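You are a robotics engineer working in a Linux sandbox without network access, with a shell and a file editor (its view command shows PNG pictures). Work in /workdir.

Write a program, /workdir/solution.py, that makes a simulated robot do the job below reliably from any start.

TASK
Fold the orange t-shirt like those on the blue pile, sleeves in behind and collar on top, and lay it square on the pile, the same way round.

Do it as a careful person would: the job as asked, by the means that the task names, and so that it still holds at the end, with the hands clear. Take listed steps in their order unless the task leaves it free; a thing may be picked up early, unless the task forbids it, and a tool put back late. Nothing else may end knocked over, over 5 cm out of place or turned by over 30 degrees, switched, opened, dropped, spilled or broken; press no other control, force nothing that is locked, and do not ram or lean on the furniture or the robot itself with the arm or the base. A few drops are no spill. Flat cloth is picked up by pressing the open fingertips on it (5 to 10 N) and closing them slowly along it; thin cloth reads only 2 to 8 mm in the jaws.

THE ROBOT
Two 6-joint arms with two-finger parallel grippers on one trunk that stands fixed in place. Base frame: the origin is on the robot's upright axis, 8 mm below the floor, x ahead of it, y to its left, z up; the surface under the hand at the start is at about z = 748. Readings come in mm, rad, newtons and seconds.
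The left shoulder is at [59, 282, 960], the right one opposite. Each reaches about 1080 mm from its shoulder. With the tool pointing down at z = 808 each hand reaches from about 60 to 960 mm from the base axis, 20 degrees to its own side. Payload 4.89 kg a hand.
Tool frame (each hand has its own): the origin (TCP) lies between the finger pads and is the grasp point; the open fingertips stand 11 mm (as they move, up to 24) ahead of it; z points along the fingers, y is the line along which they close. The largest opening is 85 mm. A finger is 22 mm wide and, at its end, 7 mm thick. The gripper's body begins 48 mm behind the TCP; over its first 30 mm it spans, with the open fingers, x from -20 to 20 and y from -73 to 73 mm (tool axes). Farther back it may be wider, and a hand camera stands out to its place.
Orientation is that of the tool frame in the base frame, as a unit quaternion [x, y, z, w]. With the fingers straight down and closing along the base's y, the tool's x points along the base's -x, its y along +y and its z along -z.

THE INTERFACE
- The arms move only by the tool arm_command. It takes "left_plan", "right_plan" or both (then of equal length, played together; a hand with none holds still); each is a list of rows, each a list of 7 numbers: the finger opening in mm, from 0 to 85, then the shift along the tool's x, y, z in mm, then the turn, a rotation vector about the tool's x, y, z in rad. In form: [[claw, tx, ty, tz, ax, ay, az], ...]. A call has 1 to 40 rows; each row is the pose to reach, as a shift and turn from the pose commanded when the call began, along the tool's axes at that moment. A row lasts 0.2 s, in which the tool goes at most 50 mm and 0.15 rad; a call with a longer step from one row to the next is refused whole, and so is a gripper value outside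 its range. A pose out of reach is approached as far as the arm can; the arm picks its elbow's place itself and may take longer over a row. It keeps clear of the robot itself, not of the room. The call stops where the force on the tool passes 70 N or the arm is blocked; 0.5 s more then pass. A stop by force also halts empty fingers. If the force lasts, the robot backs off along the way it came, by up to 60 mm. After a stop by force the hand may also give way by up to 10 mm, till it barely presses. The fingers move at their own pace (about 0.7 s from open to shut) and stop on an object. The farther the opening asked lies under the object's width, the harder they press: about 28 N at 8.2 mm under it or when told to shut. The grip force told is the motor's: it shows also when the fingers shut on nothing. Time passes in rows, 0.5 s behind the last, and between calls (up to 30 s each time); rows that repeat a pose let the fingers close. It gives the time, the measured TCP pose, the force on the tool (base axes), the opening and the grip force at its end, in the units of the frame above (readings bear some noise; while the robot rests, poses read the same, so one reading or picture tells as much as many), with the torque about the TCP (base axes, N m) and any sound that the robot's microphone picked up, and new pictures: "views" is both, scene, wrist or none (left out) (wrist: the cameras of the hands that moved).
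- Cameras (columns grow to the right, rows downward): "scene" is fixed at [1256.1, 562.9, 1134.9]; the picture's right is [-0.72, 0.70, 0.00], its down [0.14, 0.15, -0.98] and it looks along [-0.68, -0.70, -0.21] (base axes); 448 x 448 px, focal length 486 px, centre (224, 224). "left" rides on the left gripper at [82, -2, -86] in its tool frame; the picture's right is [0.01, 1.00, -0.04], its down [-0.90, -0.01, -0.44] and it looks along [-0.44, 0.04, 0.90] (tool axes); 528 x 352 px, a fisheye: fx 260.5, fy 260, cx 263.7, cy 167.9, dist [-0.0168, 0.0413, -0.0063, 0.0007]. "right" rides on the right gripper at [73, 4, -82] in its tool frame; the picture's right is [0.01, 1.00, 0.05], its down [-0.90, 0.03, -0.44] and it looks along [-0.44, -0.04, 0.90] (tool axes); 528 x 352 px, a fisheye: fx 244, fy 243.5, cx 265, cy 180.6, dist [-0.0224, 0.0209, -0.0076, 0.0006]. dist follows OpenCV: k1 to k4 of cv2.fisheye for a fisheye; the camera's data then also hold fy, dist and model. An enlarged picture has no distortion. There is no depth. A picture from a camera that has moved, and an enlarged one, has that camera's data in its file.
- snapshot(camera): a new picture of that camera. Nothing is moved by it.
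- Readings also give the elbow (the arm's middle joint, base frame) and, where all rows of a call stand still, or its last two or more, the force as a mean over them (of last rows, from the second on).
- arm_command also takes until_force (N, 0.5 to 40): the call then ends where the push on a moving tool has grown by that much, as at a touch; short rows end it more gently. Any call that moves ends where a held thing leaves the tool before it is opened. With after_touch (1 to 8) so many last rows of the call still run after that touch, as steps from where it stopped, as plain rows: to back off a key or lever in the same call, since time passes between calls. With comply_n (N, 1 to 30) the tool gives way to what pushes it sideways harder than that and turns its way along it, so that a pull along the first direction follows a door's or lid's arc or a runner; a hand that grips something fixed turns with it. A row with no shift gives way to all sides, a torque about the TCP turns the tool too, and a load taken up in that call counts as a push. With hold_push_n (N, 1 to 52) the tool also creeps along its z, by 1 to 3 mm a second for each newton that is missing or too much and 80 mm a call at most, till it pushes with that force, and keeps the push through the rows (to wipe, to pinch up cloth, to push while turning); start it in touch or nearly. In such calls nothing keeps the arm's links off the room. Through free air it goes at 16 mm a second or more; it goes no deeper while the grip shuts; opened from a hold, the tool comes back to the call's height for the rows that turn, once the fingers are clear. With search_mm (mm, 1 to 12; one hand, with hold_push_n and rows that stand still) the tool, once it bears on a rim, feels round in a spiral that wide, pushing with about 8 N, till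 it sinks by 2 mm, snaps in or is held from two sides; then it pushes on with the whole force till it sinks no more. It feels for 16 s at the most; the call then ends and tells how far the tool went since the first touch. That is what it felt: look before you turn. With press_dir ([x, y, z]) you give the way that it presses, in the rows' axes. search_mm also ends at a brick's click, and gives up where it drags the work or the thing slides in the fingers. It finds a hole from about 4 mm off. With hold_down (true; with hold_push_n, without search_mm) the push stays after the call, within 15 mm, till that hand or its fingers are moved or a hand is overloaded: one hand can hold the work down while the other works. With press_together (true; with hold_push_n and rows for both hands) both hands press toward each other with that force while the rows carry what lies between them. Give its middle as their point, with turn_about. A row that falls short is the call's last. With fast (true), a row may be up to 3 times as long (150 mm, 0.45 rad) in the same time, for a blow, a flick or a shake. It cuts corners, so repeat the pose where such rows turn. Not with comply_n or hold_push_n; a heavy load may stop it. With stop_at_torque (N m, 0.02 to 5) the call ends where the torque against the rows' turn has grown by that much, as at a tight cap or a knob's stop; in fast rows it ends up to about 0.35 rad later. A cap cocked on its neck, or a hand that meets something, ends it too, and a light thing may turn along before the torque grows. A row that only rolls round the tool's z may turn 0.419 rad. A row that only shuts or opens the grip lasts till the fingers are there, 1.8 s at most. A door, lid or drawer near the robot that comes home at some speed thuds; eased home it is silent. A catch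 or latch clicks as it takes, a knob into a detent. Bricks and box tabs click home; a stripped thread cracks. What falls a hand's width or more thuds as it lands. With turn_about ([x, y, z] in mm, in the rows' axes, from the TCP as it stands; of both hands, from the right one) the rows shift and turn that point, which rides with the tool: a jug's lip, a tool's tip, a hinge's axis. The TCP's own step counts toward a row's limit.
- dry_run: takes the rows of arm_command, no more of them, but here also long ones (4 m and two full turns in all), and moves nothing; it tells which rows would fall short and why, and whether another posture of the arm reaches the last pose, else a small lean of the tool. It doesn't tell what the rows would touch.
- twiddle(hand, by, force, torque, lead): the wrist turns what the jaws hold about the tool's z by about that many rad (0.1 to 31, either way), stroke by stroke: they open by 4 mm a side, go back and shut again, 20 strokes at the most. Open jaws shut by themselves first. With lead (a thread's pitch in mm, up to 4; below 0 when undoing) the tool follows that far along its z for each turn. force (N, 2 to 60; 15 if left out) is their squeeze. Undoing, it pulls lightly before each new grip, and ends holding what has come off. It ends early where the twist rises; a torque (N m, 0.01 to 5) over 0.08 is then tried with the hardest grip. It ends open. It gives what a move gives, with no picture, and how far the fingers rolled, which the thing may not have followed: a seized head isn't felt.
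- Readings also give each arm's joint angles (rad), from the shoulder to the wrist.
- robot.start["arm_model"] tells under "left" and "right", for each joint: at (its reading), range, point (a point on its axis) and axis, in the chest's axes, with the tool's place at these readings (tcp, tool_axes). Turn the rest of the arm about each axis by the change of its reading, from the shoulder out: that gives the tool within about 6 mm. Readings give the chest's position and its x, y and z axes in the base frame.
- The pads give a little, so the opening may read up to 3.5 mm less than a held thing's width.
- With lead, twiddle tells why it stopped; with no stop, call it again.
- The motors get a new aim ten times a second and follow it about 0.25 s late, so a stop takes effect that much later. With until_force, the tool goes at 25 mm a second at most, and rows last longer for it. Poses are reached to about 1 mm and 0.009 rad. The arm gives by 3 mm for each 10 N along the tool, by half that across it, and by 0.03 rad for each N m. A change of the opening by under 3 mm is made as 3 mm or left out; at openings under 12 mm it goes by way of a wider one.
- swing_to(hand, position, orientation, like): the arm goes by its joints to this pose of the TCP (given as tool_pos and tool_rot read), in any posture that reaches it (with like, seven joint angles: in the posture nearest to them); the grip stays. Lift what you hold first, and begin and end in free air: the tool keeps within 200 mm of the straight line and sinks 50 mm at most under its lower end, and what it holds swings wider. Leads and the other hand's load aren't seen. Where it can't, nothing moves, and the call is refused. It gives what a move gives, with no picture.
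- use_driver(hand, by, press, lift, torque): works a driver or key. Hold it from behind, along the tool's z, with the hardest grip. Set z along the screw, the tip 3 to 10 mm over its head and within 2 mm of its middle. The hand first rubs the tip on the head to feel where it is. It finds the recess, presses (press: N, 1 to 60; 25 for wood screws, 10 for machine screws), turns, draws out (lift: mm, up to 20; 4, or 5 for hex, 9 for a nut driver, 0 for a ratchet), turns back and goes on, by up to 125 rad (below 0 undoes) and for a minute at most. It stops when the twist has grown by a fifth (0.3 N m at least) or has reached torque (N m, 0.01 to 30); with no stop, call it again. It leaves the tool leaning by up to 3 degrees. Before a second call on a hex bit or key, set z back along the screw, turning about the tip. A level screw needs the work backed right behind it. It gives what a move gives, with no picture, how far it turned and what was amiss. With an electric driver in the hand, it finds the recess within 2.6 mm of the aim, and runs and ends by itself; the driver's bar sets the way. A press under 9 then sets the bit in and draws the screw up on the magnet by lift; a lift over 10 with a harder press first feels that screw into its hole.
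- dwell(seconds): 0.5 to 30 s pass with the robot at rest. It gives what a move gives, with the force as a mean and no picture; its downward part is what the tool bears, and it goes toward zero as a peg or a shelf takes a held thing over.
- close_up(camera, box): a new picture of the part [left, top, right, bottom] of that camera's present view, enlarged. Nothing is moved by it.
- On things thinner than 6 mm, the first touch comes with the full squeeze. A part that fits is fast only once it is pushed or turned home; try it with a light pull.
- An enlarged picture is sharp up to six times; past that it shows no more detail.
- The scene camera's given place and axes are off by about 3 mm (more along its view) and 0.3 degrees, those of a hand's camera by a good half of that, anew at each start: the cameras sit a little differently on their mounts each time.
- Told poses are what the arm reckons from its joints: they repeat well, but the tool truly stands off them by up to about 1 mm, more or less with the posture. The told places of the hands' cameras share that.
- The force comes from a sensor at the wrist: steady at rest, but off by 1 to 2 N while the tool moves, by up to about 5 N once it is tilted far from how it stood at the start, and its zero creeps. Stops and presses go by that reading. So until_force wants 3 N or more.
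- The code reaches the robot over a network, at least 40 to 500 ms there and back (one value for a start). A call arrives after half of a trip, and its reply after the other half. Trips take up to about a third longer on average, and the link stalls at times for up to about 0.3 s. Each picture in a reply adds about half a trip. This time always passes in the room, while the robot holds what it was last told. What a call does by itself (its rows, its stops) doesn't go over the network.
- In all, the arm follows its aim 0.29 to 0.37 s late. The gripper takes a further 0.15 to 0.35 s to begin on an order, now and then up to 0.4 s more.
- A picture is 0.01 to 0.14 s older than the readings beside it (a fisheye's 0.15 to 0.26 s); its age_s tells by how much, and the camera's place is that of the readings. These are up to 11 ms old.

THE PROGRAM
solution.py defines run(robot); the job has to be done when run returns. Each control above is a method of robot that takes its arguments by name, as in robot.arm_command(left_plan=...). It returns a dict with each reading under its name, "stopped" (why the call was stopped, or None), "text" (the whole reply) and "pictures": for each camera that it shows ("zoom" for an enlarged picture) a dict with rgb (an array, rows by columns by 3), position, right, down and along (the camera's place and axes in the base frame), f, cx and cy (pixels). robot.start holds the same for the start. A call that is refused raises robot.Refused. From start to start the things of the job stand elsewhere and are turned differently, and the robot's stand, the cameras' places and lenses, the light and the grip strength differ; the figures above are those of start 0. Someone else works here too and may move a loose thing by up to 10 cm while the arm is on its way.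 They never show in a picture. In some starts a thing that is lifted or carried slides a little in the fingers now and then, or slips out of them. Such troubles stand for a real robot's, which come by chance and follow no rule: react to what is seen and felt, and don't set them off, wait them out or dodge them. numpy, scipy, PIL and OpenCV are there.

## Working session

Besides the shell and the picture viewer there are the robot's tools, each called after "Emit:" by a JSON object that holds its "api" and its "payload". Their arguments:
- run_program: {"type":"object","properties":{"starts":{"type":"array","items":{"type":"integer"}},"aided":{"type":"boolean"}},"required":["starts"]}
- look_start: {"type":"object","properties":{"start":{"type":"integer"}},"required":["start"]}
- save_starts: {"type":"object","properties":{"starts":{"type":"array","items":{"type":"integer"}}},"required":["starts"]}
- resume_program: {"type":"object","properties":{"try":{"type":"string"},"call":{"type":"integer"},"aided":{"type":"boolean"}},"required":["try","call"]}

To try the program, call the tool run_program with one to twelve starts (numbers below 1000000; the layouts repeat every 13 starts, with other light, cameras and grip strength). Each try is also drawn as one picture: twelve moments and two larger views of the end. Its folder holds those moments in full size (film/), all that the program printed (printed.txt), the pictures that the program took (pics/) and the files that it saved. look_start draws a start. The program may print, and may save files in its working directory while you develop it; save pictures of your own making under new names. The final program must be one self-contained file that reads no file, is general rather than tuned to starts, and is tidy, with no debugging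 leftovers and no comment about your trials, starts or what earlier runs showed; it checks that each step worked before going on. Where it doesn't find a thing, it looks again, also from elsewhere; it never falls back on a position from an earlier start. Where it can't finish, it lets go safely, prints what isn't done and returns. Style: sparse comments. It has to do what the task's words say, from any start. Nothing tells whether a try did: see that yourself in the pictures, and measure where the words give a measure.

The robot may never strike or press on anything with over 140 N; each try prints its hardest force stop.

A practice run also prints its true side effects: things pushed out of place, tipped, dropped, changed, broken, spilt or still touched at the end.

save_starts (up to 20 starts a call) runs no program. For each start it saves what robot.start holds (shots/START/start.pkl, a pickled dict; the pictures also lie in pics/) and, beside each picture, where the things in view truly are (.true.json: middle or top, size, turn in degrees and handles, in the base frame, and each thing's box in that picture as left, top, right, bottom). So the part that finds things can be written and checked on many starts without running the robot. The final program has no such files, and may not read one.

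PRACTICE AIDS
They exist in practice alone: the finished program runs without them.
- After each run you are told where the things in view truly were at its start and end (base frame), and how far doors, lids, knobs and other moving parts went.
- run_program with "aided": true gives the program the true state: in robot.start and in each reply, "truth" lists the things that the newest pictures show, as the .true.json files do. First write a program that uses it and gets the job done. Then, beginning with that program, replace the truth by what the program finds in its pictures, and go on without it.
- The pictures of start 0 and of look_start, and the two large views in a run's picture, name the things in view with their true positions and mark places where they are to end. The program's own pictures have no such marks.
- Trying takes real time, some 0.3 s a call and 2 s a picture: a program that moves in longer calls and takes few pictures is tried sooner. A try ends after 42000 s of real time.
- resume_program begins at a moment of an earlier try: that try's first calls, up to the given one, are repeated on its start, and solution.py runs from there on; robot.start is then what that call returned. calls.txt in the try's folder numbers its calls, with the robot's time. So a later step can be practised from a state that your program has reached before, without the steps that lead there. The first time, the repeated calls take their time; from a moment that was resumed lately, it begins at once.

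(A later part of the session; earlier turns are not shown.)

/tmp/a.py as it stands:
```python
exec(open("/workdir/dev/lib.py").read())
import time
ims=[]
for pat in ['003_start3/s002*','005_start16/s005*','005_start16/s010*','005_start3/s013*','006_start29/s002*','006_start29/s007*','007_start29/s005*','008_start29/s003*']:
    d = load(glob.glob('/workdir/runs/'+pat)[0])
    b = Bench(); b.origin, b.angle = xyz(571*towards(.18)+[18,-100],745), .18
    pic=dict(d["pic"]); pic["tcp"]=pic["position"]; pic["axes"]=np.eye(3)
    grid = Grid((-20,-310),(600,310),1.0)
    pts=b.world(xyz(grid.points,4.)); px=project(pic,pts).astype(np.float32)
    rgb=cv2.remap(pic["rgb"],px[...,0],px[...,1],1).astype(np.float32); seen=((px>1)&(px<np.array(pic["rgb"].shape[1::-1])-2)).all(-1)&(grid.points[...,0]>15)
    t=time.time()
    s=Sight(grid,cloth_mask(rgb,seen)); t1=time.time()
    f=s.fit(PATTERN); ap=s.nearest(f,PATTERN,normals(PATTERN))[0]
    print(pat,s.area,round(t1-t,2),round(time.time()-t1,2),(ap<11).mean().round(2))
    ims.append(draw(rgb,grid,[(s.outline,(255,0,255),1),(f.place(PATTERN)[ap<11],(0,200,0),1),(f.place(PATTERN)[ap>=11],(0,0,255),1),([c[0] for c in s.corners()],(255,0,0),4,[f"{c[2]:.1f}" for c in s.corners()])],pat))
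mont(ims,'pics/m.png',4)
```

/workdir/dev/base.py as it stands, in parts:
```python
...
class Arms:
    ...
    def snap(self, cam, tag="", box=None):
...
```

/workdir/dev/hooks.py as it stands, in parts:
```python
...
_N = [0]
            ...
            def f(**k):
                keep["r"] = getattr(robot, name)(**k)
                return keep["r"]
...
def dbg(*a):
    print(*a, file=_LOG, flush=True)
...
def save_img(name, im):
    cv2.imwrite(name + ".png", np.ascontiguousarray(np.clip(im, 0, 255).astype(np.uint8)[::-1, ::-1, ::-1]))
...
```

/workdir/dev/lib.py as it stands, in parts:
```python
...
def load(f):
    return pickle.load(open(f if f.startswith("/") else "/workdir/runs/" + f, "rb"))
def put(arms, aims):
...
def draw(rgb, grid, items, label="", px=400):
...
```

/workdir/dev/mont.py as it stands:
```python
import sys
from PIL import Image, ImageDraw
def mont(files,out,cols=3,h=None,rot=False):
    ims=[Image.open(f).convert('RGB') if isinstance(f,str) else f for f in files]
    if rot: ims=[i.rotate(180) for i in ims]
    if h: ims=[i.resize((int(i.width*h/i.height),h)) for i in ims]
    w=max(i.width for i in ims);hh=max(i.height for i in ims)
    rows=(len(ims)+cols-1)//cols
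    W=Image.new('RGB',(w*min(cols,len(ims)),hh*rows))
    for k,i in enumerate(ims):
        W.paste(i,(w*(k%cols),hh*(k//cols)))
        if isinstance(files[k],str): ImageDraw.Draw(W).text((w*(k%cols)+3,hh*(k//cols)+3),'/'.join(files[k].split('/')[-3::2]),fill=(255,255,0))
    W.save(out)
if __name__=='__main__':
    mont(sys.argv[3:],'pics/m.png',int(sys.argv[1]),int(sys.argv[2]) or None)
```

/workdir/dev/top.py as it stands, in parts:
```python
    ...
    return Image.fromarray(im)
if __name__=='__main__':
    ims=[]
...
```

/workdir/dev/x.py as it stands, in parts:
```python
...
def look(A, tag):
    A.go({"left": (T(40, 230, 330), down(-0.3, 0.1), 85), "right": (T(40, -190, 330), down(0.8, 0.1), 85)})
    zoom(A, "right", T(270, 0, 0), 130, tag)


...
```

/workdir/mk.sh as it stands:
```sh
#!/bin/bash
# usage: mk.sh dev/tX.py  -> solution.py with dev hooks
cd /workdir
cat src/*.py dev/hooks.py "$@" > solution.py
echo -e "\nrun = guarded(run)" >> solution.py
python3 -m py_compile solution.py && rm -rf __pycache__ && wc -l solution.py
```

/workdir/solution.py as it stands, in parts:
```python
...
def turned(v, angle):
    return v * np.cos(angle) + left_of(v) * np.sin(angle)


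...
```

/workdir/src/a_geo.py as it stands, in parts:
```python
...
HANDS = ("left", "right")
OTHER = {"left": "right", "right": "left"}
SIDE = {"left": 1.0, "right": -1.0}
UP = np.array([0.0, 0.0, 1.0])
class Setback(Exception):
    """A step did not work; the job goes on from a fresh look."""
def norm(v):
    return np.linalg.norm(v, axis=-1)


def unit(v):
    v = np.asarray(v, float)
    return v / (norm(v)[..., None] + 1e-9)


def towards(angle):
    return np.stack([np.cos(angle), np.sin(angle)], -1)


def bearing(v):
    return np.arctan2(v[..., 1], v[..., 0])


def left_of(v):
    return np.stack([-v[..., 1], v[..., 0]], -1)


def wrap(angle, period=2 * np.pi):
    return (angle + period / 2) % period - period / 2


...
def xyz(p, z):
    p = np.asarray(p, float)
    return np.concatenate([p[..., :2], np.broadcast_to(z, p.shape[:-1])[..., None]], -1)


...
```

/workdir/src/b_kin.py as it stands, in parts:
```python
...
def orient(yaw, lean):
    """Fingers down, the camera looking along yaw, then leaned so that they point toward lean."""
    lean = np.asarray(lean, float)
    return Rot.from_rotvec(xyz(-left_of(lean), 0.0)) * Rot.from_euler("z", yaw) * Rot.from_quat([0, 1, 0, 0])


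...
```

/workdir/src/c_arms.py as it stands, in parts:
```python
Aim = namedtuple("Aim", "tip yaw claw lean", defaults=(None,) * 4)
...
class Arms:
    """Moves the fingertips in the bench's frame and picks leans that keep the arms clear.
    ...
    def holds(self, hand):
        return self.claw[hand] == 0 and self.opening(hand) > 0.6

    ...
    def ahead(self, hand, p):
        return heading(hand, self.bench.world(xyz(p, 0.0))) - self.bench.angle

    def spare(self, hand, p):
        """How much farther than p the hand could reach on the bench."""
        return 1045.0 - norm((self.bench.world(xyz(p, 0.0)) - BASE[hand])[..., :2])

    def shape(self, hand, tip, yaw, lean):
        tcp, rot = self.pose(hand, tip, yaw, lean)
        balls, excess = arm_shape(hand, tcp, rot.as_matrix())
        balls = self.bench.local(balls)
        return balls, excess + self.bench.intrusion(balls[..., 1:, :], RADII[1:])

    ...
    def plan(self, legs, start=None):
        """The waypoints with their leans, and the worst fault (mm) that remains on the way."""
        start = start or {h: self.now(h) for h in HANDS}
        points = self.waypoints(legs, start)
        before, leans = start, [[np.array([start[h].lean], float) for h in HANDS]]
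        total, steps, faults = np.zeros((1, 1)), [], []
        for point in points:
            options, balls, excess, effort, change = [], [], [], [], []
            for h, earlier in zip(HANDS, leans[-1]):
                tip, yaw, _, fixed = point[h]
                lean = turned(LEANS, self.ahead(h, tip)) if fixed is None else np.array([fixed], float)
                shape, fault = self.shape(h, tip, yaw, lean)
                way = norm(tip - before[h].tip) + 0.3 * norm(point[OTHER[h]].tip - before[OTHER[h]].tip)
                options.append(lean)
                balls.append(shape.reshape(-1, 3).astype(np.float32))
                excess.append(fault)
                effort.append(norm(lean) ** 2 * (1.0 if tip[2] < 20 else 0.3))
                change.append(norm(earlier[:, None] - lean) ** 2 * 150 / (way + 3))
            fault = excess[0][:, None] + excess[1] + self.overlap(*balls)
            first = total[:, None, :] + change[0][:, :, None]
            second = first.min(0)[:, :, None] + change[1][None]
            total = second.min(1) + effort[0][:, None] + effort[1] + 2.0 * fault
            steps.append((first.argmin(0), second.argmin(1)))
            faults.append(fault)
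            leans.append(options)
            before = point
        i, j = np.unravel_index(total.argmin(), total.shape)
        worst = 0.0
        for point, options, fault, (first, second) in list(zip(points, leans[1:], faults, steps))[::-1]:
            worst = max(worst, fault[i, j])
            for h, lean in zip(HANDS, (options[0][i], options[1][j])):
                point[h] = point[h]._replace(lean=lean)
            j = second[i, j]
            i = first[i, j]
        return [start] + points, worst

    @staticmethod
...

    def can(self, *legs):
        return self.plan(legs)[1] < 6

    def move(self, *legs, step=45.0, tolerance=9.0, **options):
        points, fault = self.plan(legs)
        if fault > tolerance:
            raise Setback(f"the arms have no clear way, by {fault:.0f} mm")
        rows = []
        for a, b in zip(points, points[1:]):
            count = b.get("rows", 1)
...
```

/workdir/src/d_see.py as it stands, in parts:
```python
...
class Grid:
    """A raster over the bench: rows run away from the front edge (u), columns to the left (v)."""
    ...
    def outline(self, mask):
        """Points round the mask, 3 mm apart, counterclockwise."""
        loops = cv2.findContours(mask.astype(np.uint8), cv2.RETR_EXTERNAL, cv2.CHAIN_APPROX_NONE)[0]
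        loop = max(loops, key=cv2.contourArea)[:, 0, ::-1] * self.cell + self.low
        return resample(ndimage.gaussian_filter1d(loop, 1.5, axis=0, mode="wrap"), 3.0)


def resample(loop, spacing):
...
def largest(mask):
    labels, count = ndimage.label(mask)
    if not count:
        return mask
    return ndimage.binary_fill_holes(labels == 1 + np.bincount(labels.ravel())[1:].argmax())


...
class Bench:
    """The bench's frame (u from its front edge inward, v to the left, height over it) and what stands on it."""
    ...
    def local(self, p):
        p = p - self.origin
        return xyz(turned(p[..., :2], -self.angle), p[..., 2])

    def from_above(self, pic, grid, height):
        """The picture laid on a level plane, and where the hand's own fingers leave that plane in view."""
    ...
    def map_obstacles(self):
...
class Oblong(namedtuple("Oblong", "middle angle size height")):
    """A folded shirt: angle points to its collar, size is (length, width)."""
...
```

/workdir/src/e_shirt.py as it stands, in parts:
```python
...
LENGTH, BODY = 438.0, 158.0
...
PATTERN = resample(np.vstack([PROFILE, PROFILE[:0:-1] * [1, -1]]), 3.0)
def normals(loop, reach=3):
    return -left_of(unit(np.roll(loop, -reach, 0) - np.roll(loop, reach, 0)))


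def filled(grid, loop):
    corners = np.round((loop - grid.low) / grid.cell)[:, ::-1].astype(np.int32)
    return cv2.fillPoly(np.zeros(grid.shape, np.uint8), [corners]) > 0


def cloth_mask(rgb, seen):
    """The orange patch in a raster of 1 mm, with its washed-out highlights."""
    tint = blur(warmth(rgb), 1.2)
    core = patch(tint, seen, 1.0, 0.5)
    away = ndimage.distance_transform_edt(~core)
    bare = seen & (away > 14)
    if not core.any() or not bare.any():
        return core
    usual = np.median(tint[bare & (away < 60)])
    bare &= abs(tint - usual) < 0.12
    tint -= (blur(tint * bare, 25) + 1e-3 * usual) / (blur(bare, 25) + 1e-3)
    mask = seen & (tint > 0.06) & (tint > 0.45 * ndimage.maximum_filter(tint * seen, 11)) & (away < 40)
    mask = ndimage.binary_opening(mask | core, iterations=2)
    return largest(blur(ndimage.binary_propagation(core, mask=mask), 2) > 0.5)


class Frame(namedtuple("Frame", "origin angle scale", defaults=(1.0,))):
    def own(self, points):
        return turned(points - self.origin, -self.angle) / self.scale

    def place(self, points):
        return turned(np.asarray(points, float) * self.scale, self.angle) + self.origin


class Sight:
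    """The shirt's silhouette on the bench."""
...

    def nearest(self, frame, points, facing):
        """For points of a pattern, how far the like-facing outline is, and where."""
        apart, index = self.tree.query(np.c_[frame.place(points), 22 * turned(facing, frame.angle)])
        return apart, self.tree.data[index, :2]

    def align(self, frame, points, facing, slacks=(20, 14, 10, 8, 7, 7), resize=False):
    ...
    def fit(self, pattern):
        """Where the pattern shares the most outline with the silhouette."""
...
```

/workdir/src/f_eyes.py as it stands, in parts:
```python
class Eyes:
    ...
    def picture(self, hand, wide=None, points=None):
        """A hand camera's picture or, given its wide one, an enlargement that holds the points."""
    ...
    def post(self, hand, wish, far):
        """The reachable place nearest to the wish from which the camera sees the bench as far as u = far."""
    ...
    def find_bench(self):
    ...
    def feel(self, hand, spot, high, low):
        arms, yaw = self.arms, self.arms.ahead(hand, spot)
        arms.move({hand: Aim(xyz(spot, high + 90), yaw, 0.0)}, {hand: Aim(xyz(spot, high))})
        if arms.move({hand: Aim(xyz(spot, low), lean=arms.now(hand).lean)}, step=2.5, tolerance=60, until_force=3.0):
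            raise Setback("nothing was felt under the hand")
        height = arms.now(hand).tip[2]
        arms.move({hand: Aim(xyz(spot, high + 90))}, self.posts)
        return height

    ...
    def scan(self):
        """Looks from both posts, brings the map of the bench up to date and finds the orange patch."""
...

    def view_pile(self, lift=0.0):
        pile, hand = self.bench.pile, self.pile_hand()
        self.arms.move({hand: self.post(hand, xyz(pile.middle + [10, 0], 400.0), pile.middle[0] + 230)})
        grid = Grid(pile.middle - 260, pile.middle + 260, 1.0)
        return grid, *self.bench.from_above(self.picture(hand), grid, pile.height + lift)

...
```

View /workdir/pics/m.png

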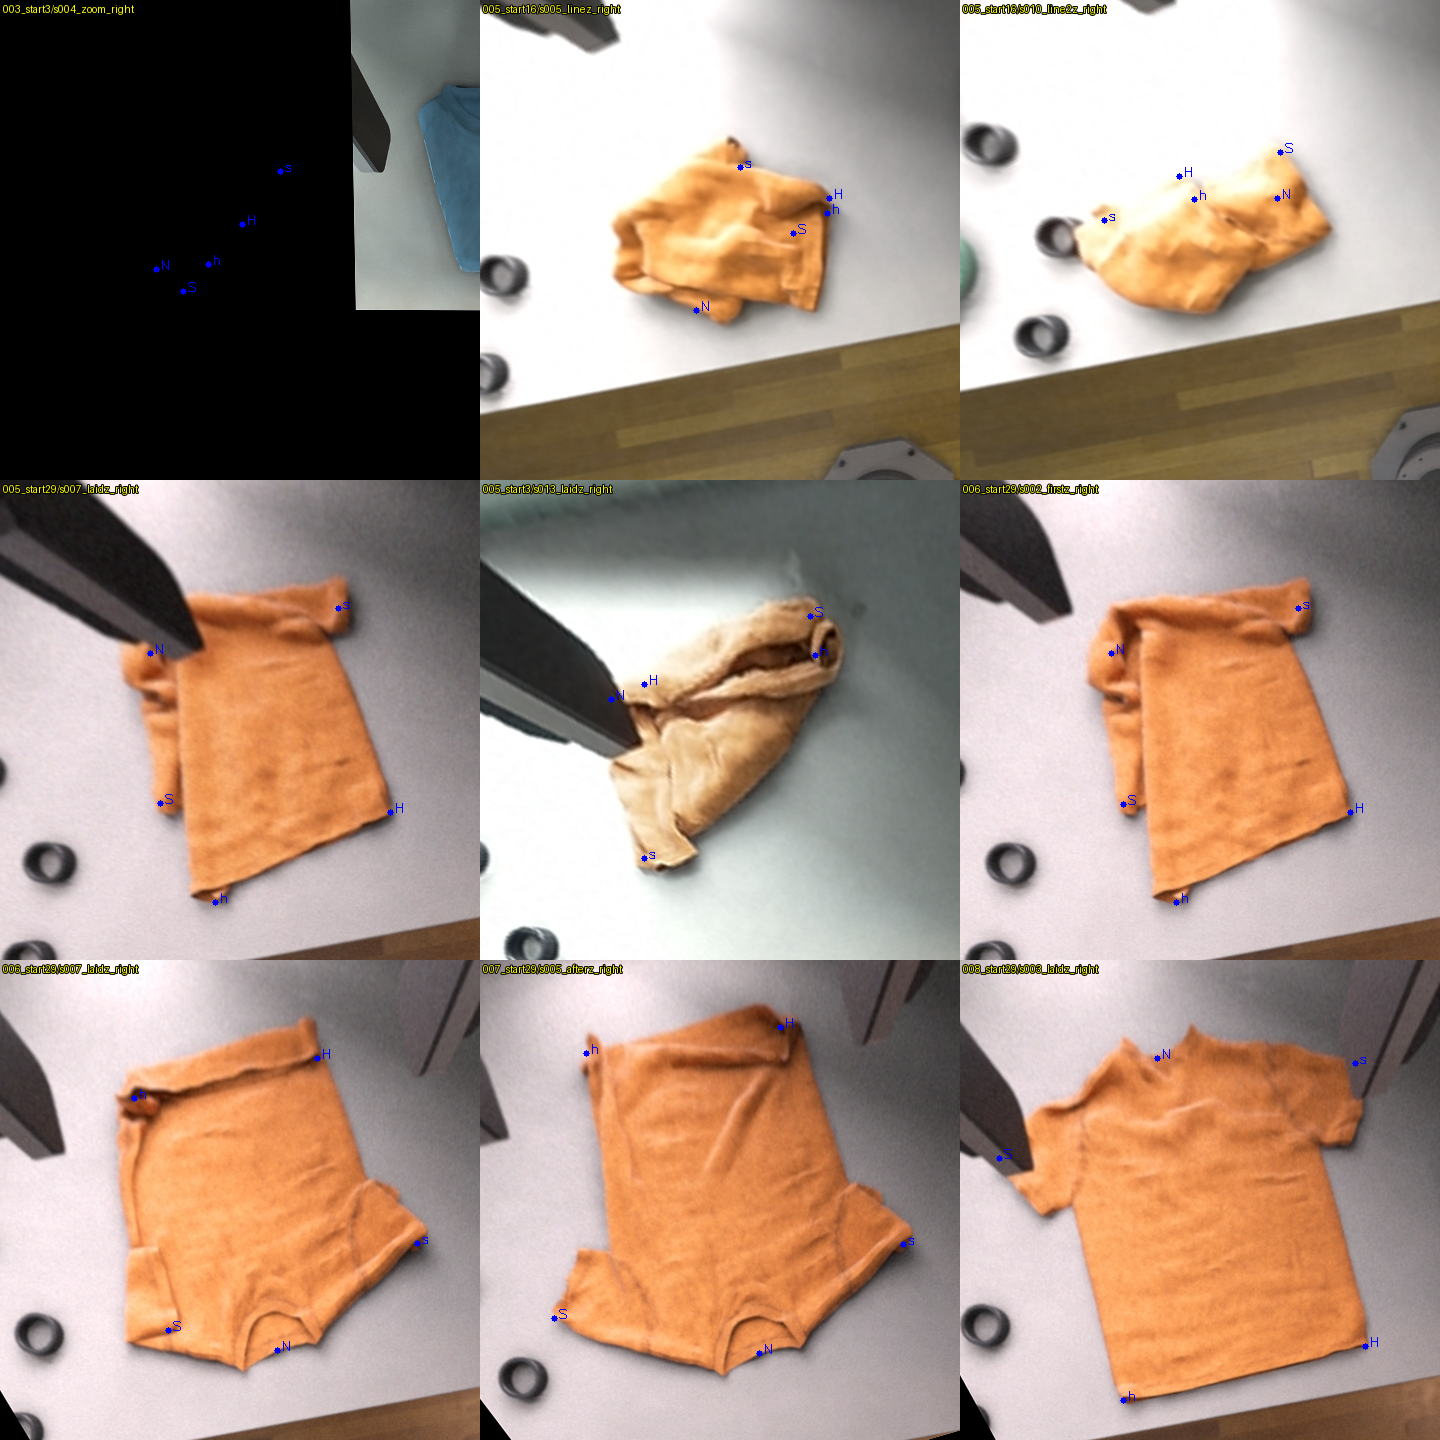

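```bash
cd /workdir && sed -i 's/np.uint8), \[corners\]) > 0/np.uint8), [corners], 1) > 0/' src/e_shirt.py && python3 /tmp/a.py
```

```text
003_start3/s002* 36872.0 0.12 0.1 0.18
005_start16/s005* 43743.0 0.11 0.1 0.2
005_start16/s010* 30500.0 0.11 0.09 0.18
005_start3/s013* 55691.0 0.11 0.1 0.19
006_start29/s002* 90890.0 0.13 0.1 0.3
006_start29/s007* 117585.0 0.11 0.1 0.35
007_start29/s005* 134297.0 0.11 0.1 0.63
008_start29/s003* 147154.0 0.11 0.11 0.82
```

View /workdir/pics/m.png

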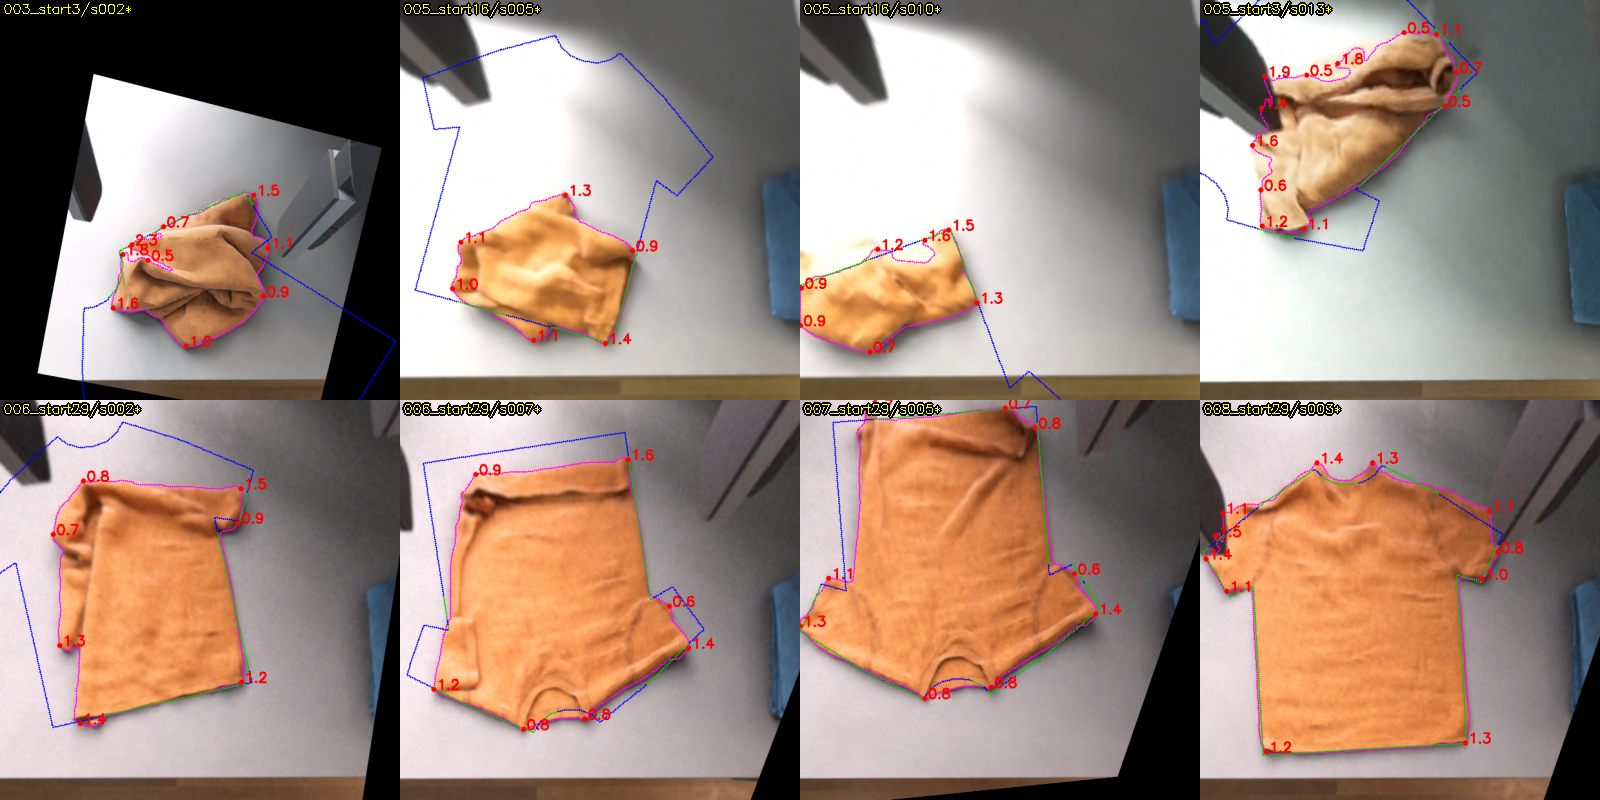

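```bash
cd /workdir && python3 - <<'EOF'
p='src/e_shirt.py';s=open(p).read()
s=s.replace("""    mask = seen & (tint > 0.06) & (tint > 0.45 * ndimage.maximum_filter(tint * seen, 11)) & (away < 40)
    mask = ndimage.binary_opening(mask | core, iterations=2)
""","""    faint = seen & (tint > 0.06) & (away < 40)
    mask = faint & (tint > 0.45 * ndimage.maximum_filter(tint * seen, 11))
    glare = ndimage.binary_opening(ndimage.binary_erosion(faint, iterations=2) & ~core, iterations=2)
    glare = ndimage.binary_dilation(glare & (rgb[..., 0] > np.median(rgb[core][:, 0])), iterations=2)
    mask = ndimage.binary_opening(ndimage.binary_closing(mask | core | glare, iterations=4), iterations=2)
""")
open(p,'w').write(s)

p='src/c_arms.py';s=open(p).read()
s=s.replace('''        """The waypoints with their leans, and the worst fault (mm) that remains on the way."""''','''        """The waypoints with their leans, the worst fault (mm) that remains on the way, and its cost."""''')
s=s.replace("return [start] + points, worst\n","return [start] + points, worst, total.min()\n")
s=s.replace("""    def can(self, *legs):
        return self.plan(legs)[1] < 6

    def move(self, *legs, step=45.0, tolerance=9.0, **options):
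        points, fault = self.plan(legs)
        if fault > tolerance:
            raise Setback(f"the arms have no clear way, by {fault:.0f} mm")
        rows = []
""","""    def easiest(self, ways):
        \"\"\"Of several lists of legs, the one that suits the arms best, or None if none is clear.\"\"\"
        scored = [(cost, legs) for legs in ways for _, fault, cost in [self.plan(legs)] if fault < 6]
        return min(scored, key=lambda item: item[0])[1] if scored else None

    def rest(self, hand):
        \"\"\"A place where an idle hand is out of the other's way.\"\"\"
        for x, y in ((420, 470), (420, 400), (420, 330), (480, 280)):
            tip = xyz(self.bench.local(np.array([x, y * SIDE[hand], 0.0])), 330.0)
            if self.shape(hand, tip, self.ahead(hand, tip), [0.0, 0.0])[1] == 0:
                break
        return Aim(tip, self.ahead(hand, tip))

    def move(self, *legs, then=(), step=45.0, tolerance=12.0, **options):
        \"\"\"Goes along the legs, leaning so that those of then can follow.\"\"\"
        points, fault, _ = self.plan([*legs, *({**leg, "later": True} for leg in then)])
        if fault > tolerance:
            raise Setback(f"the arms have no clear way, by {fault:.0f} mm")
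        points, rows = [point for point in points if "later" not in point], []
""")
open(p,'w').write(s)

p='src/f_eyes.py';s=open(p).read()
s=s.replace("""        self.arms.move({hand: self.post(hand, xyz(pile.middle + [10, 0], 400.0), pile.middle[0] + 230)})
""","""        self.arms.move({hand: self.post(hand, xyz(pile.middle + [10, 0], 400.0), pile.middle[0] + 230),
                        OTHER[hand]: self.arms.rest(OTHER[hand])})
""")
s=s.replace("""        arms.move({hand: Aim(xyz(spot, high + 90), yaw, 0.0)}, {hand: Aim(xyz(spot, high))})
""","""        arms.move({hand: Aim(xyz(spot, high + 90), yaw, 0.0), OTHER[hand]: arms.rest(OTHER[hand])},
                  {hand: Aim(xyz(spot, high))})
""").replace("""        arms.move({hand: Aim(xyz(spot, high + 90))}, self.posts)
""","""        arms.move({hand: Aim(xyz(spot, high + 110))})
""")
s=s.replace("""    def view_pile(self""","""    def look(self):
        bench = self.bench
        pics, rough = self.scan()
        rim = bench.grid.outline(bench.grid.depth(rough) > -35)
        grid = Grid(rim.min(0) - 25, rim.max(0) + 25, 1.0)
        depth, weight = 0.0, 1e-3
        for hand, wide in zip(HANDS, pics):
            rgb, seen = bench.from_above(self.picture(hand, wide, xyz(rim, 0.0)), grid, 5.0)
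            mask = cloth_mask(rgb, seen & (grid.points[..., 0] > 6))
            depth, weight = depth + seen * np.clip(grid.depth(mask), -30, 30), weight + seen
        mask = largest(depth / weight > 0)
        if mask.sum() < 8000:
            raise Setback("the orange shirt is not to be seen on the bench")
        return Sight(grid, mask)

    def view_neck(self, frame):
        \"\"\"The cloth round the collar, in the shirt's own frame.\"\"\"
        neck = frame.place([-50, 0])
        hand = max(HANDS, key=lambda h: self.arms.spare(h, neck))
        self.arms.move({hand: self.post(hand, xyz(neck, 240.0), neck[0] + 120), OTHER[hand]: self.arms.rest(OTHER[hand])})
        grid = Grid((-120, -100), (20, 100), 1.0)
        grid.points = frame.place(grid.points)
        pic = self.picture(hand, self.picture(hand), xyz(grid.points[::10, ::10].reshape(-1, 2), 5.0))
        return self.bench.from_above(pic, grid, 5.0)[0]

    def view_pile(self""")
open(p,'w').write(s)
EOF
cat > src/g_cloth.py <<'EOF'


# ---------------------------------------------------------------- handling cloth

HOVER, PINCH, JAWS, INSET = 100.0, 3.0, 26.0, 12.0


def at(spots, height, **more):
    return {**{h: Aim(xyz(p, height)) for h, p in spots.items()}, **more}


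class Hands:
    def __init__(self, arms, bench):
        self.arms, self.bench = arms, bench

    def approaches(self, spots, closing, opening=JAWS, height=HOVER):
        """The legs that bring open jaws over the spots, closing along the given directions either way round."""
        arms = self.arms
        choices = [[Aim(xyz(p, height), yaw, opening) for ahead in [arms.ahead(h, p)]
                    for yaw in ahead + wrap(closing[h] + np.array([0, np.pi]) - ahead)] for h, p in spots.items()]
        idle = {h: arms.rest(h) for h in HANDS if h not in spots}
        return [{**dict(zip(spots, aims)), **idle} for aims in itertools.product(*choices)]

    def touch(self, hand):
        """Lowers the hand till it bears on the cloth, and tells the height."""
        now = self.arms.now(hand)
        self.arms.move({**{h: self.arms.now(h) for h in HANDS}, hand: now._replace(tip=xyz(now.tip, -4.0))},
                       step=4.0, until_force=3.5, tolerance=30)
        return self.arms.now(hand).tip[2]

    def shut(self, hands):
        arms = self.arms
        arms.move({h: arms.now(h)._replace(claw=0.0 if h in hands else None) for h in HANDS}, tolerance=30)
        self.check(hands)

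    def check(self, hands):
        for h in hands:
            if not self.arms.holds(h):
                raise Setback(f"the {h} hand holds no cloth")

    def let_go(self, wipes, opening=JAWS, height=None):
        """Opens, and strokes the pinched edge flat along the wipes."""
        arms = self.arms
        tips = {h: arms.now(h).tip for h in wipes}
        arms.move({h: arms.now(h)._replace(claw=opening if h in wipes else None) for h in HANDS}, tolerance=30)
        ends = {h: tips[h] + xyz(wipes[h], 0.0 if height is None else height - tips[h][2]) for h in wipes}
        arms.move({**{h: Aim(p) for h, p in ends.items()}, "step": 10}, {h: Aim(p + 90 * UP) for h, p in ends.items()},
                  tolerance=30)

    def plan_turn(self, sources, goals, rise, height):
        """The legs that pinch at the sources and carry them over a fold to the goals."""
        ways = []
        for hands in itertools.permutations(HANDS, len(sources)):
            spots, ends = dict(zip(hands, sources)), dict(zip(hands, goals))
            if min(self.arms.spare(h, p[h]) for h in hands for p in (spots, ends)) < -15:
                continue
            arc = [{**{h: Aim(xyz(p + (q - p) * (1 - np.cos(t)) / 2, max(height * t / np.pi, top * np.sin(t)) + PINCH))
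                       for h, p, q, top in zip(hands, sources, goals, rise)}, "step": 22}
                   for t in np.linspace(0, np.pi, 8)[1:]]
            ways += [[over, at(spots, 22.0), at(spots, PINCH, step=7), *arc]
                     for over in self.approaches(spots, {h: bearing(ends[h] - spots[h]) for h in hands})]
        return self.arms.easiest(ways)

    def turn_over(self, legs, wipe):
        arms = self.arms
        hands = [h for h in HANDS if h in legs[1]]
        arms.move(*legs[:3], then=legs[3:])
        self.shut(hands)
        arms.move(*legs[3:5], then=legs[5:])
        self.check(hands)
        arms.move(*legs[5:])
        self.check(hands)
        self.let_go({h: wipe * unit((legs[-1][h].tip - legs[2][h].tip)[:2]) for h in hands})

    def slide(self, spots, before, after):
        """Presses open fingertips on the spots and slides the cloth from one frame to the other."""
        arms = self.arms
        turn = wrap(after.angle - before.angle)
        frames = [Frame(before.origin + k * (after.origin - before.origin), before.angle + k * turn)
                  for k in np.linspace(0, 1, 2 + int(abs(turn) / 0.25))[1:]]
        ways = []
        for over in self.approaches(spots, {h: arms.ahead(h, p) - turn / 2 for h, p in spots.items()}, 50.0):
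            path = [{**{h: Aim(xyz(f.place(before.own(p)), PINCH), over[h].yaw + f.angle - before.angle)
                        for h, p in spots.items()}, "step": 16} for f in frames]
            ways.append([over, at(spots, 22.0), at(spots, PINCH, step=7), *path])
        legs = arms.easiest(ways)
        if legs is None:
            raise Setback("the shirt cannot be slid")
        arms.move(*legs)
        arms.move({h: Aim(xyz(arms.now(h).tip, HOVER)) for h in spots})
EOF
cat >> dev/hooks.py <<'EOF'
_look = Eyes.look
def _look2(self):
    s = _look(self)
    tr = getattr(self, "truth", None)
    t = self.bench.local(np.array(tr["own_corners"] + [tr["neck"]], float)) if tr else None
    pickle.dump({"low": s.grid.low, "mask": s.mask, "n": _N[0], "truth": t, "open": tr and tr["lies_open"], "t": self.arms.reply["t"]}, open(f"look{_N[0]:03d}.pkl", "wb"))
    dbg("LOOK", _N[0], "area", s.area, "open", tr and tr["lies_open"], None if t is None else t.round().astype(int).tolist())
    return s
Eyes.look = _look2
def save_bench(eyes):
    bench = eyes.bench
    pickle.dump(dict(origin=bench.origin, angle=bench.angle, end=bench.end, clutter=bench.clutter, pile=tuple(bench.pile), posts={h: tuple(a) for h, a in eyes.posts.items()}), open("bench.pkl", "wb"))
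    dbg("BENCH", bench.origin.round(1), bench.angle, bench.pile)
EOF
python3 - <<'EOF'
exec(open("/workdir/dev/lib.py").read())
print(orient(0.,[0,0]).as_matrix().round(2))
EOF
```

```text
[[-1.  0.  0.]
 [ 0.  1.  0.]
 [ 0.  0. -1.]]
```

```bash
cd /workdir && sed -i 's/wrap(closing\[h\] + np.array(\[0, np.pi\]) - ahead)/wrap(closing[h] + np.array([0.5, -0.5]) * np.pi - ahead)/' src/g_cloth.py && sed -i 's/{h: arms.ahead(h, p) - turn \/ 2 for h, p in spots.items()}, 50.0)/{h: arms.ahead(h, p) + (np.pi - turn) \/ 2 for h, p in spots.items()}, 30.0)/' src/g_cloth.py && python3 - <<'EOF'
p='/workdir/src/e_shirt.py';s=open(p).read()
s=s.replace("""    def nearest(self, frame""","""    def snap(self, point, inset):
        \"\"\"The nearest place that lies so far inside the outline.\"\"\"
        ring = self.grid.points[abs(self.depth - min(inset, self.depth.max())) < 0.8]
        return ring[norm(ring - point).argmin()]

    def nearest(self, frame""")
open(p,'w').write(s)
EOF
cat > dev/t2.py <<'EOF'

def run(robot):
    bench = Bench(); arms = Arms(robot, bench); eyes = Eyes(robot, arms, bench); hands = Hands(arms, bench)
    eyes.find_bench(); save_bench(eyes)
    half = bench.pile.size[1] / 2
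    s = eyes.look(); f = s.fit(PATTERN)
    save_img("neck", eyes.view_neck(f))
    lim = [-999, 999]
    for side in (1, -1):
        src = [s.snap(f.place([-135, side * 215]), INSET), s.snap(f.place([-LENGTH + 22, side * BODY]), INSET)]
        goals = [f.place([a, side * (2 * half + 20) - b]) for a, b in f.own(np.array(src))]
        dbg("fold", f.own(np.array(src)).round(), f.own(np.array(goals)).round())
        legs = hands.plan_turn(src, goals, [0.4 * norm(p - q) for p, q in zip(src, goals)], 11.0)
        hands.turn_over(legs, 12.0)
        lim[side > 0] = side * half
        pat = resample(np.c_[PATTERN[:, 0], np.clip(PATTERN[:, 1], *lim)], 3.0)
        s = eyes.look(); g = s.align(f, pat, normals(pat))
        o = f.own(s.outline)
        dbg("moved", f.own(g.origin).round(), g.angle - f.angle, [(a, o[abs(o[:, 0] - a) < 10, 1].min().round(), o[abs(o[:, 0] - a) < 10, 1].max().round()) for a in (-60, -130, -200, -300, -410)])
    f = g
    src = s.snap(f.place([-LENGTH, 0]), INSET)
    legs = hands.plan_turn([src], [f.place([-45, 0])], [65.0], 16.0)
    hands.turn_over(legs, 12.0)
    s = eyes.look()
    eyes.view_neck(f)
EOF
./mk.sh dev/t2.py
```

```text
946 solution.py
```

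Emit:
{"api": "resume_program", "payload": {"try": "008_start29", "call": 58, "aided": true}}

```text
start 29: the program ran to its end; ended at 240 s after 44 calls; force stops 0; side effects: child tee is still touched; picture: runs/018_start29/film.png
truly, at the start (base frame, mm): orange t-shirt middle [759.0, 43.0, 773.0], its own corners (two of the hem, then the upper outer ends) [[778.0, 43.0, 748.0], [728.0, 87.0, 748.0], [695.0, 114.0, 752.0], [845.0, -5.0, 748.0]], the middle of its top edge [722.0, 152.0, 748.0], 24% lying open; folded blue t-shirt middle [845.0, -293.0, 778.0], turned -78.0 degrees; folded blue t-shirt middle [857.0, -299.0, 757.0], turned -81.0 degrees; shade ring middle [565.0, 413.0, 756.0], turned 20.0 degrees; shade ring middle [687.0, 388.0, 756.0], turned -22.0 degrees
truly, at the end (base frame, mm): orange t-shirt middle [851.0, 94.0, 752.0], its own corners (two of the hem, then the upper outer ends) [[661.0, -80.0, 748.0], [624.0, 96.0, 761.0], [942.0, 142.0, 775.0], [1012.0, -81.0, 757.0]], the middle of its top edge [1027.0, 173.0, 749.0], 75% lying open; folded blue t-shirt middle [857.0, -300.0, 757.0], turned -81.0 degrees; folded blue t-shirt middle [846.0, -297.0, 778.0], turned -77.0 degrees
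EXC Setback the left hand holds no cloth ['run:933', 'turn_over:823', 'shut:789', 'check:794']
```

```bash
cd /workdir && cat > dev/looks.py <<'EOF'
# usage: looks.py cols px 'runpat' [first last]  -> pics/m.png  (each look: picture, outline, fit, truth, marks)
exec(open("/workdir/dev/lib.py").read())
import os
def get(f):
    L = pickle.load(open(f, "rb")); d = os.path.dirname(f)
    grid = Grid(L["low"], L["low"] + np.array(L["mask"].shape) - 0.5, 1.0)
    return L, Sight(grid, L["mask"]), [load(glob.glob(f"{d}/p{L['n'] - k:03d}_*")[0]) for k in (0, 1, 2)]
def tile(f, px, extra=None):
    L, s, ds = get(f)
    b = Bench(); b.origin, b.angle = ds[0]["origin"], ds[0]["angle"]
    c = (s.outline.max(0) + s.outline.min(0)) / 2; r = max(np.ptp(s.outline, axis=0).max() / 2 + 30, 170)
    g = Grid(c - r, c + r, 1.0)
    rgb, seen = b.from_above(ds[0]["pic"], g, 5.0)
    rgb = np.where(seen[..., None], rgb, b.from_above(ds[2]["pic"], g, 5.0)[0])
    items = [(s.outline[::2], (255, 0, 255), 1)]
    label = f"{f.split('/')[-2]} {L['n']} t={L['t']:.0f} A={s.area / 1000:.0f} c={c.round().astype(int).tolist()}"
    m = f.replace("look", "mark")
    if extra:
        it, tx = extra(L, s, f); items += it; label += "\n" + tx
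    elif os.path.exists(m):
        it, tx = pickle.load(open(m, "rb")); items += it; label += "\n" + tx
    if L["truth"] is not None: items.append((L["truth"], (0, 0, 255), 4, "HhSsN"))
    return draw(rgb, g, items, label, px)
if __name__ == "__main__":
    fs = []
    sl = slice(*[None if a == "-" else int(a) for a in sys.argv[4:6]]) if len(sys.argv) > 4 else slice(None)
    for pat in sys.argv[3].split(","):
        for d in sorted(glob.glob("/workdir/runs/" + pat), key=lambda d: int(d.split("start")[-1])):
            fs += sorted(glob.glob(d + "/look*.pkl"))[sl]
    mont([tile(f, int(sys.argv[2])) for f in fs], "/workdir/pics/m.png", int(sys.argv[1]))
EOF
grep -v "^   t=" runs/018_start29/log.txt | cut -c1-250 | sed 's/np.float64//g' | head -12; grep "^   t=" runs/018_start29/log.txt | tail -10 | cut -c1-230;  python3 dev/looks.py 2 500 '018*'
```

```text
BENCH [578.5  55.5 747.5] 0.18856759384969113 Oblong(middle=array([ 193.07537402, -400.09043102]), angle=(0.04177785934088307), size=array([218.28670841, 180.91058714]), height=(40.491189077113404))
LOOK 12 area 146994.0 open 0.97 [[56, -156, 2], [46, 153, 12], [376, 252, 1], [401, -206, 11], [461, 34, 2]]
fold [[-134.  213.]
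 [-415.  149.]] [[-134.  -12.]
 [-415.   52.]]
LOOK 18 area 113665.0 open 0.75 [[56, -154, 2], [54, 34, 14], [373, 17, 28], [400, -206, 11], [463, 33, 2]]
moved [-2.  5.] 0.012356703611608122 [(-60, (-181.0), (98.0)), (-130, (-230.0), (96.0)), (-200, (-158.0), (95.0)), (-300, (-159.0), (94.0)), (-410, (-160.0), np
fold [[-135. -213.]
 [-416. -147.]] [[-135.   13.]
 [-416.  -53.]]
Traceback (most recent call last):
  File "solution.py", line 901, in run
   t=206.7 real=78 n=12 l: [345.3, 22.2, 239.3] y=0.00 ln=[0.23, 0.0] e=0.9 F=[-0.9, -0.3, 0.6] o=85.0 r: [-253.4, -487.1, 330.1] y=-0.71 ln=[-0.0, 0.0] e=1.0 F=[0.1, 0.0, 0.3] o=85.0 
```

View /workdir/pics/m.png

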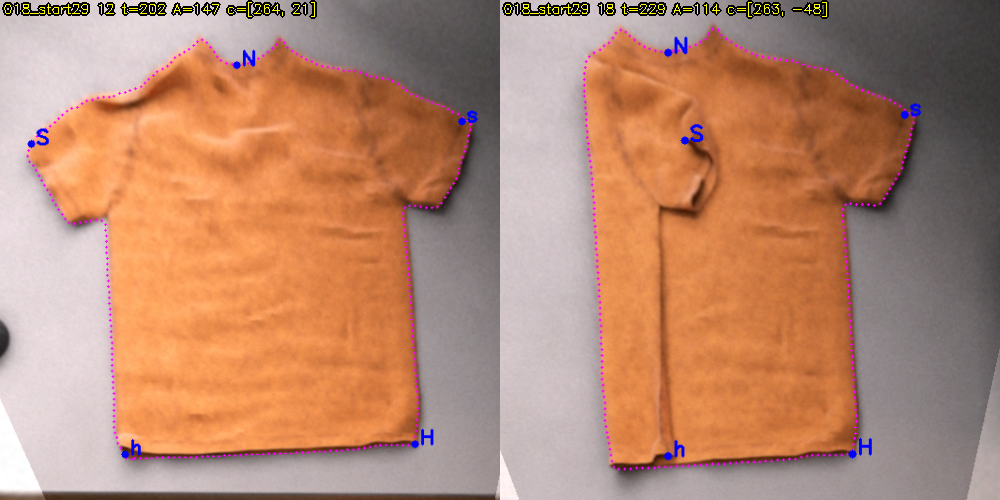

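```bash
cd /workdir && python3 - <<'EOF'
p='src/c_arms.py';s=open(p).read()
s=s.replace("tip, yaw, _, fixed = point[h]","tip, yaw, claw, fixed = point[h]")
s=s.replace("""                excess.append(fault)
                effort.append(norm(lean) ** 2 * (1.0 if tip[2] < 20 else 0.3))
""","""                roll = abs(lean @ left_of(towards(yaw))) * (claw > 0 and tip[2] < 8)
                excess.append(fault + 60 * np.maximum(roll - 0.22, 0))
                effort.append(norm(lean) ** 2 * (1.0 if tip[2] < 20 else 0.3) + 25 * roll ** 2)
""")
open(p,'w').write(s)
EOF
sed -i 's/100.0, 3.0, 26.0, 12.0/100.0, 0.5, 26.0, 12.0/' src/g_cloth.py
cat >> dev/hooks.py <<'EOF'
def restore(eyes, run):
    d = pickle.load(open(f"/workdir/runs/{run}/bench.pkl", "rb")); b = eyes.bench
    b.origin, b.angle, b.end, b.clutter, b.pile = d["origin"], d["angle"], d["end"], d["clutter"], Oblong(*d["pile"])
    eyes.posts = {h: Aim(*a) for h, a in d["posts"].items()}
    b.map_obstacles(); save_bench(eyes)
EOF
sed -i 's/eyes.find_bench(); save_bench(eyes)/restore(eyes, "018_start29")/; s/    save_img("neck".*//; s/lim = \[-999, 999\]/lim = [-999, half]/; s/for side in (1, -1)/for side in (-1,)/; s/2 \* half + 20/2 * half + 14/' dev/t2.py && ./mk.sh dev/t2.py && tail -12 runs/018_start29/calls.txt | cut -c1-120
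```

```text
952 solution.py
91 215.6 s arm_command
92 217.4 s arm_command
93 221.2 s arm_command
94 223.7 s arm_command
95 225.3 s arm_command
96 229.1 s arm_command
97 229.3 s snapshot
98 229.5 s snapshot
99 230.1 s close_up
100 230.4 s close_up
101 238.1 s arm_command
102 239.5 s arm_command
```

Emit:
{"api": "resume_program", "payload": {"try": "018_start29", "call": 96, "aided": true}}

```text
start 29: the program ran to its end; ended at 279 s after 30 calls; force stops 0; side effects: none; picture: runs/019_start29/film.png
truly, at the start (base frame, mm): orange t-shirt middle [759.0, 43.0, 773.0], its own corners (two of the hem, then the upper outer ends) [[778.0, 43.0, 748.0], [728.0, 87.0, 748.0], [695.0, 114.0, 752.0], [845.0, -5.0, 748.0]], the middle of its top edge [722.0, 152.0, 748.0], 24% lying open; folded blue t-shirt middle [845.0, -293.0, 778.0], turned -78.0 degrees; folded blue t-shirt middle [857.0, -299.0, 757.0], turned -81.0 degrees; shade ring middle [565.0, 413.0, 756.0], turned 20.0 degrees; shade ring middle [687.0, 388.0, 756.0], turned -22.0 degrees
truly, at the end (base frame, mm): orange t-shirt middle [938.0, 138.0, 762.0], its own corners (two of the hem, then the upper outer ends) [[913.0, 67.0, 761.0], [906.0, 186.0, 759.0], [972.0, 143.0, 758.0], [970.0, 141.0, 764.0]], the middle of its top edge [1051.0, 177.0, 749.0], 28% lying open; shade ring middle [687.0, 388.0, 756.0], turned -22.0 degrees; shade ring middle [801.0, 478.0, 756.0], turned -45.0 degrees
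```

```bash
cd /workdir; cat > lg.sh <<'EOF'
#!/bin/bash
# lg.sh run [n]  : non-motion log lines, then the last n motion lines
grep -v "^   t=" /workdir/runs/$1/log.txt | grep -v "^  File\|^    \|^Traceback\|^BENCH\|^$" | sed 's/np.float64//g; s/\.0\b//g' | cut -c1-220
grep "^   t=" /workdir/runs/$1/log.txt | tail -${2:-0} | sed 's/\.0\b//g; s/, /,/g' | cut -c1-220
EOF
chmod +x lg.sh; ./lg.sh 019_start29 4;  python3 dev/looks.py 2 500 '019*' 1 -
```

```text
LOOK 4 area 113717 open 0.75 [[56, -154, 2], [54, 34, 14], [373, 17, 28], [400, -206, 11], [463, 33, 2]]
fold [[-135. -213.]
 [-415. -147.]] [[-135.   18.]
 [-415.  -48.]]
LOOK 8 area 81647 open 0.54 [[56, -53, 15], [50, 26, 14], [371, 13, 14], [369, 11, 23], [462, 27, 2]]
moved [-4.  0.] 0.01869115322379633 [(-60, (-96), (94)), (-130, (-99), (92)), (-200, (-100), (89)), (-300, (-106), (88)), (-410, (-107), (87))]
LOOK 12 area 43566 open 0.28 [[331, -51, 14], [346, 67, 12], [403, 12, 11], [401, 11, 17], [487, 31, 2]]
   t=267 real=623 n=1 l: [435.7,20.6,16.5] y=1.64 ln=[0.26,-0.08] e=0.6 F=[-1.2,-0.3,1.3] o=25.7 r: [-254.8,-486.4,331.4] y=-0.71 ln=[-0,-0] e=0.1 F=[0.4,0.2,-0.2] o=85 
   t=268.6 real=651 n=4 l: [447.5,21.6,106.7] y=1.64 ln=[0.37,-0.12] e=0.3 F=[-1.2,-0.2,0.3] o=25.7 r: [-254.7,-486.4,331.4] y=-0.71 ln=[-0,-0] e=0.1 F=[0,0.2,-0.1] o=85 
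   t=273.2 real=661 n=15 l: [40.1,149.6,529.4] y=0.00 ln=[0.26,-0] e=0.7 F=[-1.4,-1.2,1.2] o=85 r: [40,-151.2,530.5] y=-0.00 ln=[0.26,0] e=1.4 F=[-0.6,0.1,-1.4] o=85 
   t=278.6 real=668 n=12 l: [370.9,69.9,241.1] y=0.00 ln=[0.16,-0] e=1.1 F=[-1.1,0,0.2] o=85 r: [-254.1,-486.1,329.9] y=-0.72 ln=[0,-0] e=0.4 F=[0.5,0,-0.5] o=85 
```

View /workdir/pics/m.png

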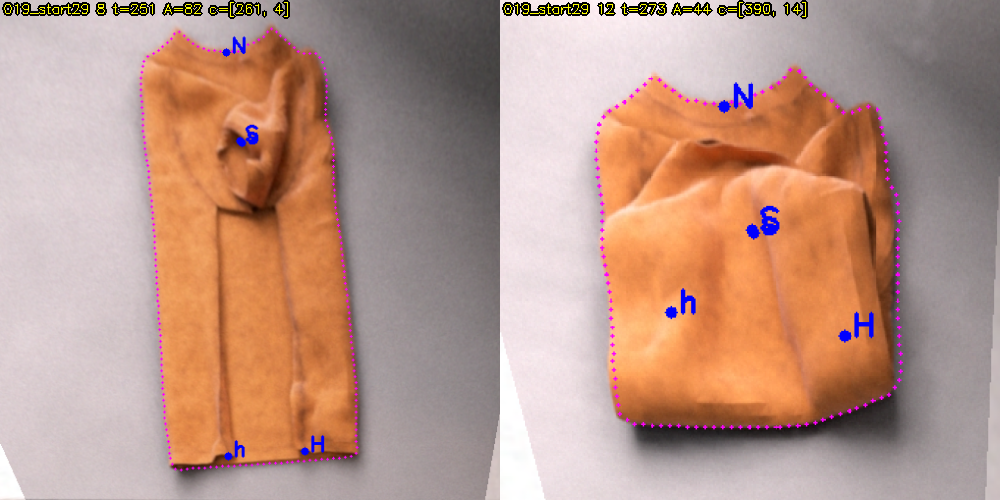

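```bash
cd /workdir
cat > dev/t3.py <<'EOF'

def run(robot):
    bench = Bench(); arms = Arms(robot, bench); eyes = Eyes(robot, arms, bench); hands = Hands(arms, bench)
    restore(eyes, "018_start29")
    def about(f, turn, shift):
        c = f.place([-220, 0])
        return Frame(c + shift + turned(f.origin - c, turn), f.angle + turn)
    s = eyes.look(); f = s.fit(PATTERN)
    g = about(f, 0.7, [20, 0])
    hands.slide({"left": f.place([-110, 0]), "right": f.place([-350, 0])}, f, g)
    s = eyes.look(); f = s.fit(PATTERN); dbg(g, f)
    g = about(f, -0.7, [-20, 0])
    hands.slide({"left": f.place([-70, 110]), "right": f.place([-400, -125])}, f, g)
    s = eyes.look(); f = s.fit(PATTERN); dbg(g, f)
    g = about(f, 0.0, [80, 0])
    hands.slide({"left": f.place([-80, 0])}, f, g)
    s = eyes.look(); f = s.fit(PATTERN); dbg(g, f)
EOF
./mk.sh dev/t3.py
```

```text
944 solution.py
```

Emit:
{"api": "resume_program", "payload": {"try": "008_start29", "call": 58, "aided": true}}

```text
start 29: the program ran to its end; ended at 195 s after 26 calls; force stops 0; side effects: none; picture: runs/020_start29/film.png
truly, at the start (base frame, mm): orange t-shirt middle [759.0, 43.0, 773.0], its own corners (two of the hem, then the upper outer ends) [[778.0, 43.0, 748.0], [728.0, 87.0, 748.0], [695.0, 114.0, 752.0], [845.0, -5.0, 748.0]], the middle of its top edge [722.0, 152.0, 748.0], 24% lying open; folded blue t-shirt middle [845.0, -293.0, 778.0], turned -78.0 degrees; folded blue t-shirt middle [857.0, -299.0, 757.0], turned -81.0 degrees; shade ring middle [565.0, 413.0, 756.0], turned 20.0 degrees; shade ring middle [687.0, 388.0, 756.0], turned -22.0 degrees
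truly, at the end (base frame, mm): orange t-shirt middle [906.0, 137.0, 750.0], its own corners (two of the hem, then the upper outer ends) [[738.0, -79.0, 749.0], [652.0, 207.0, 758.0], [926.0, 394.0, 748.0], [1071.0, -52.0, 758.0]], the middle of its top edge [1092.0, 201.0, 749.0], 97% lying open
EXC Setback the orange shirt is not to be seen on the bench ['run:942', '_look2:910', 'look:726']
```

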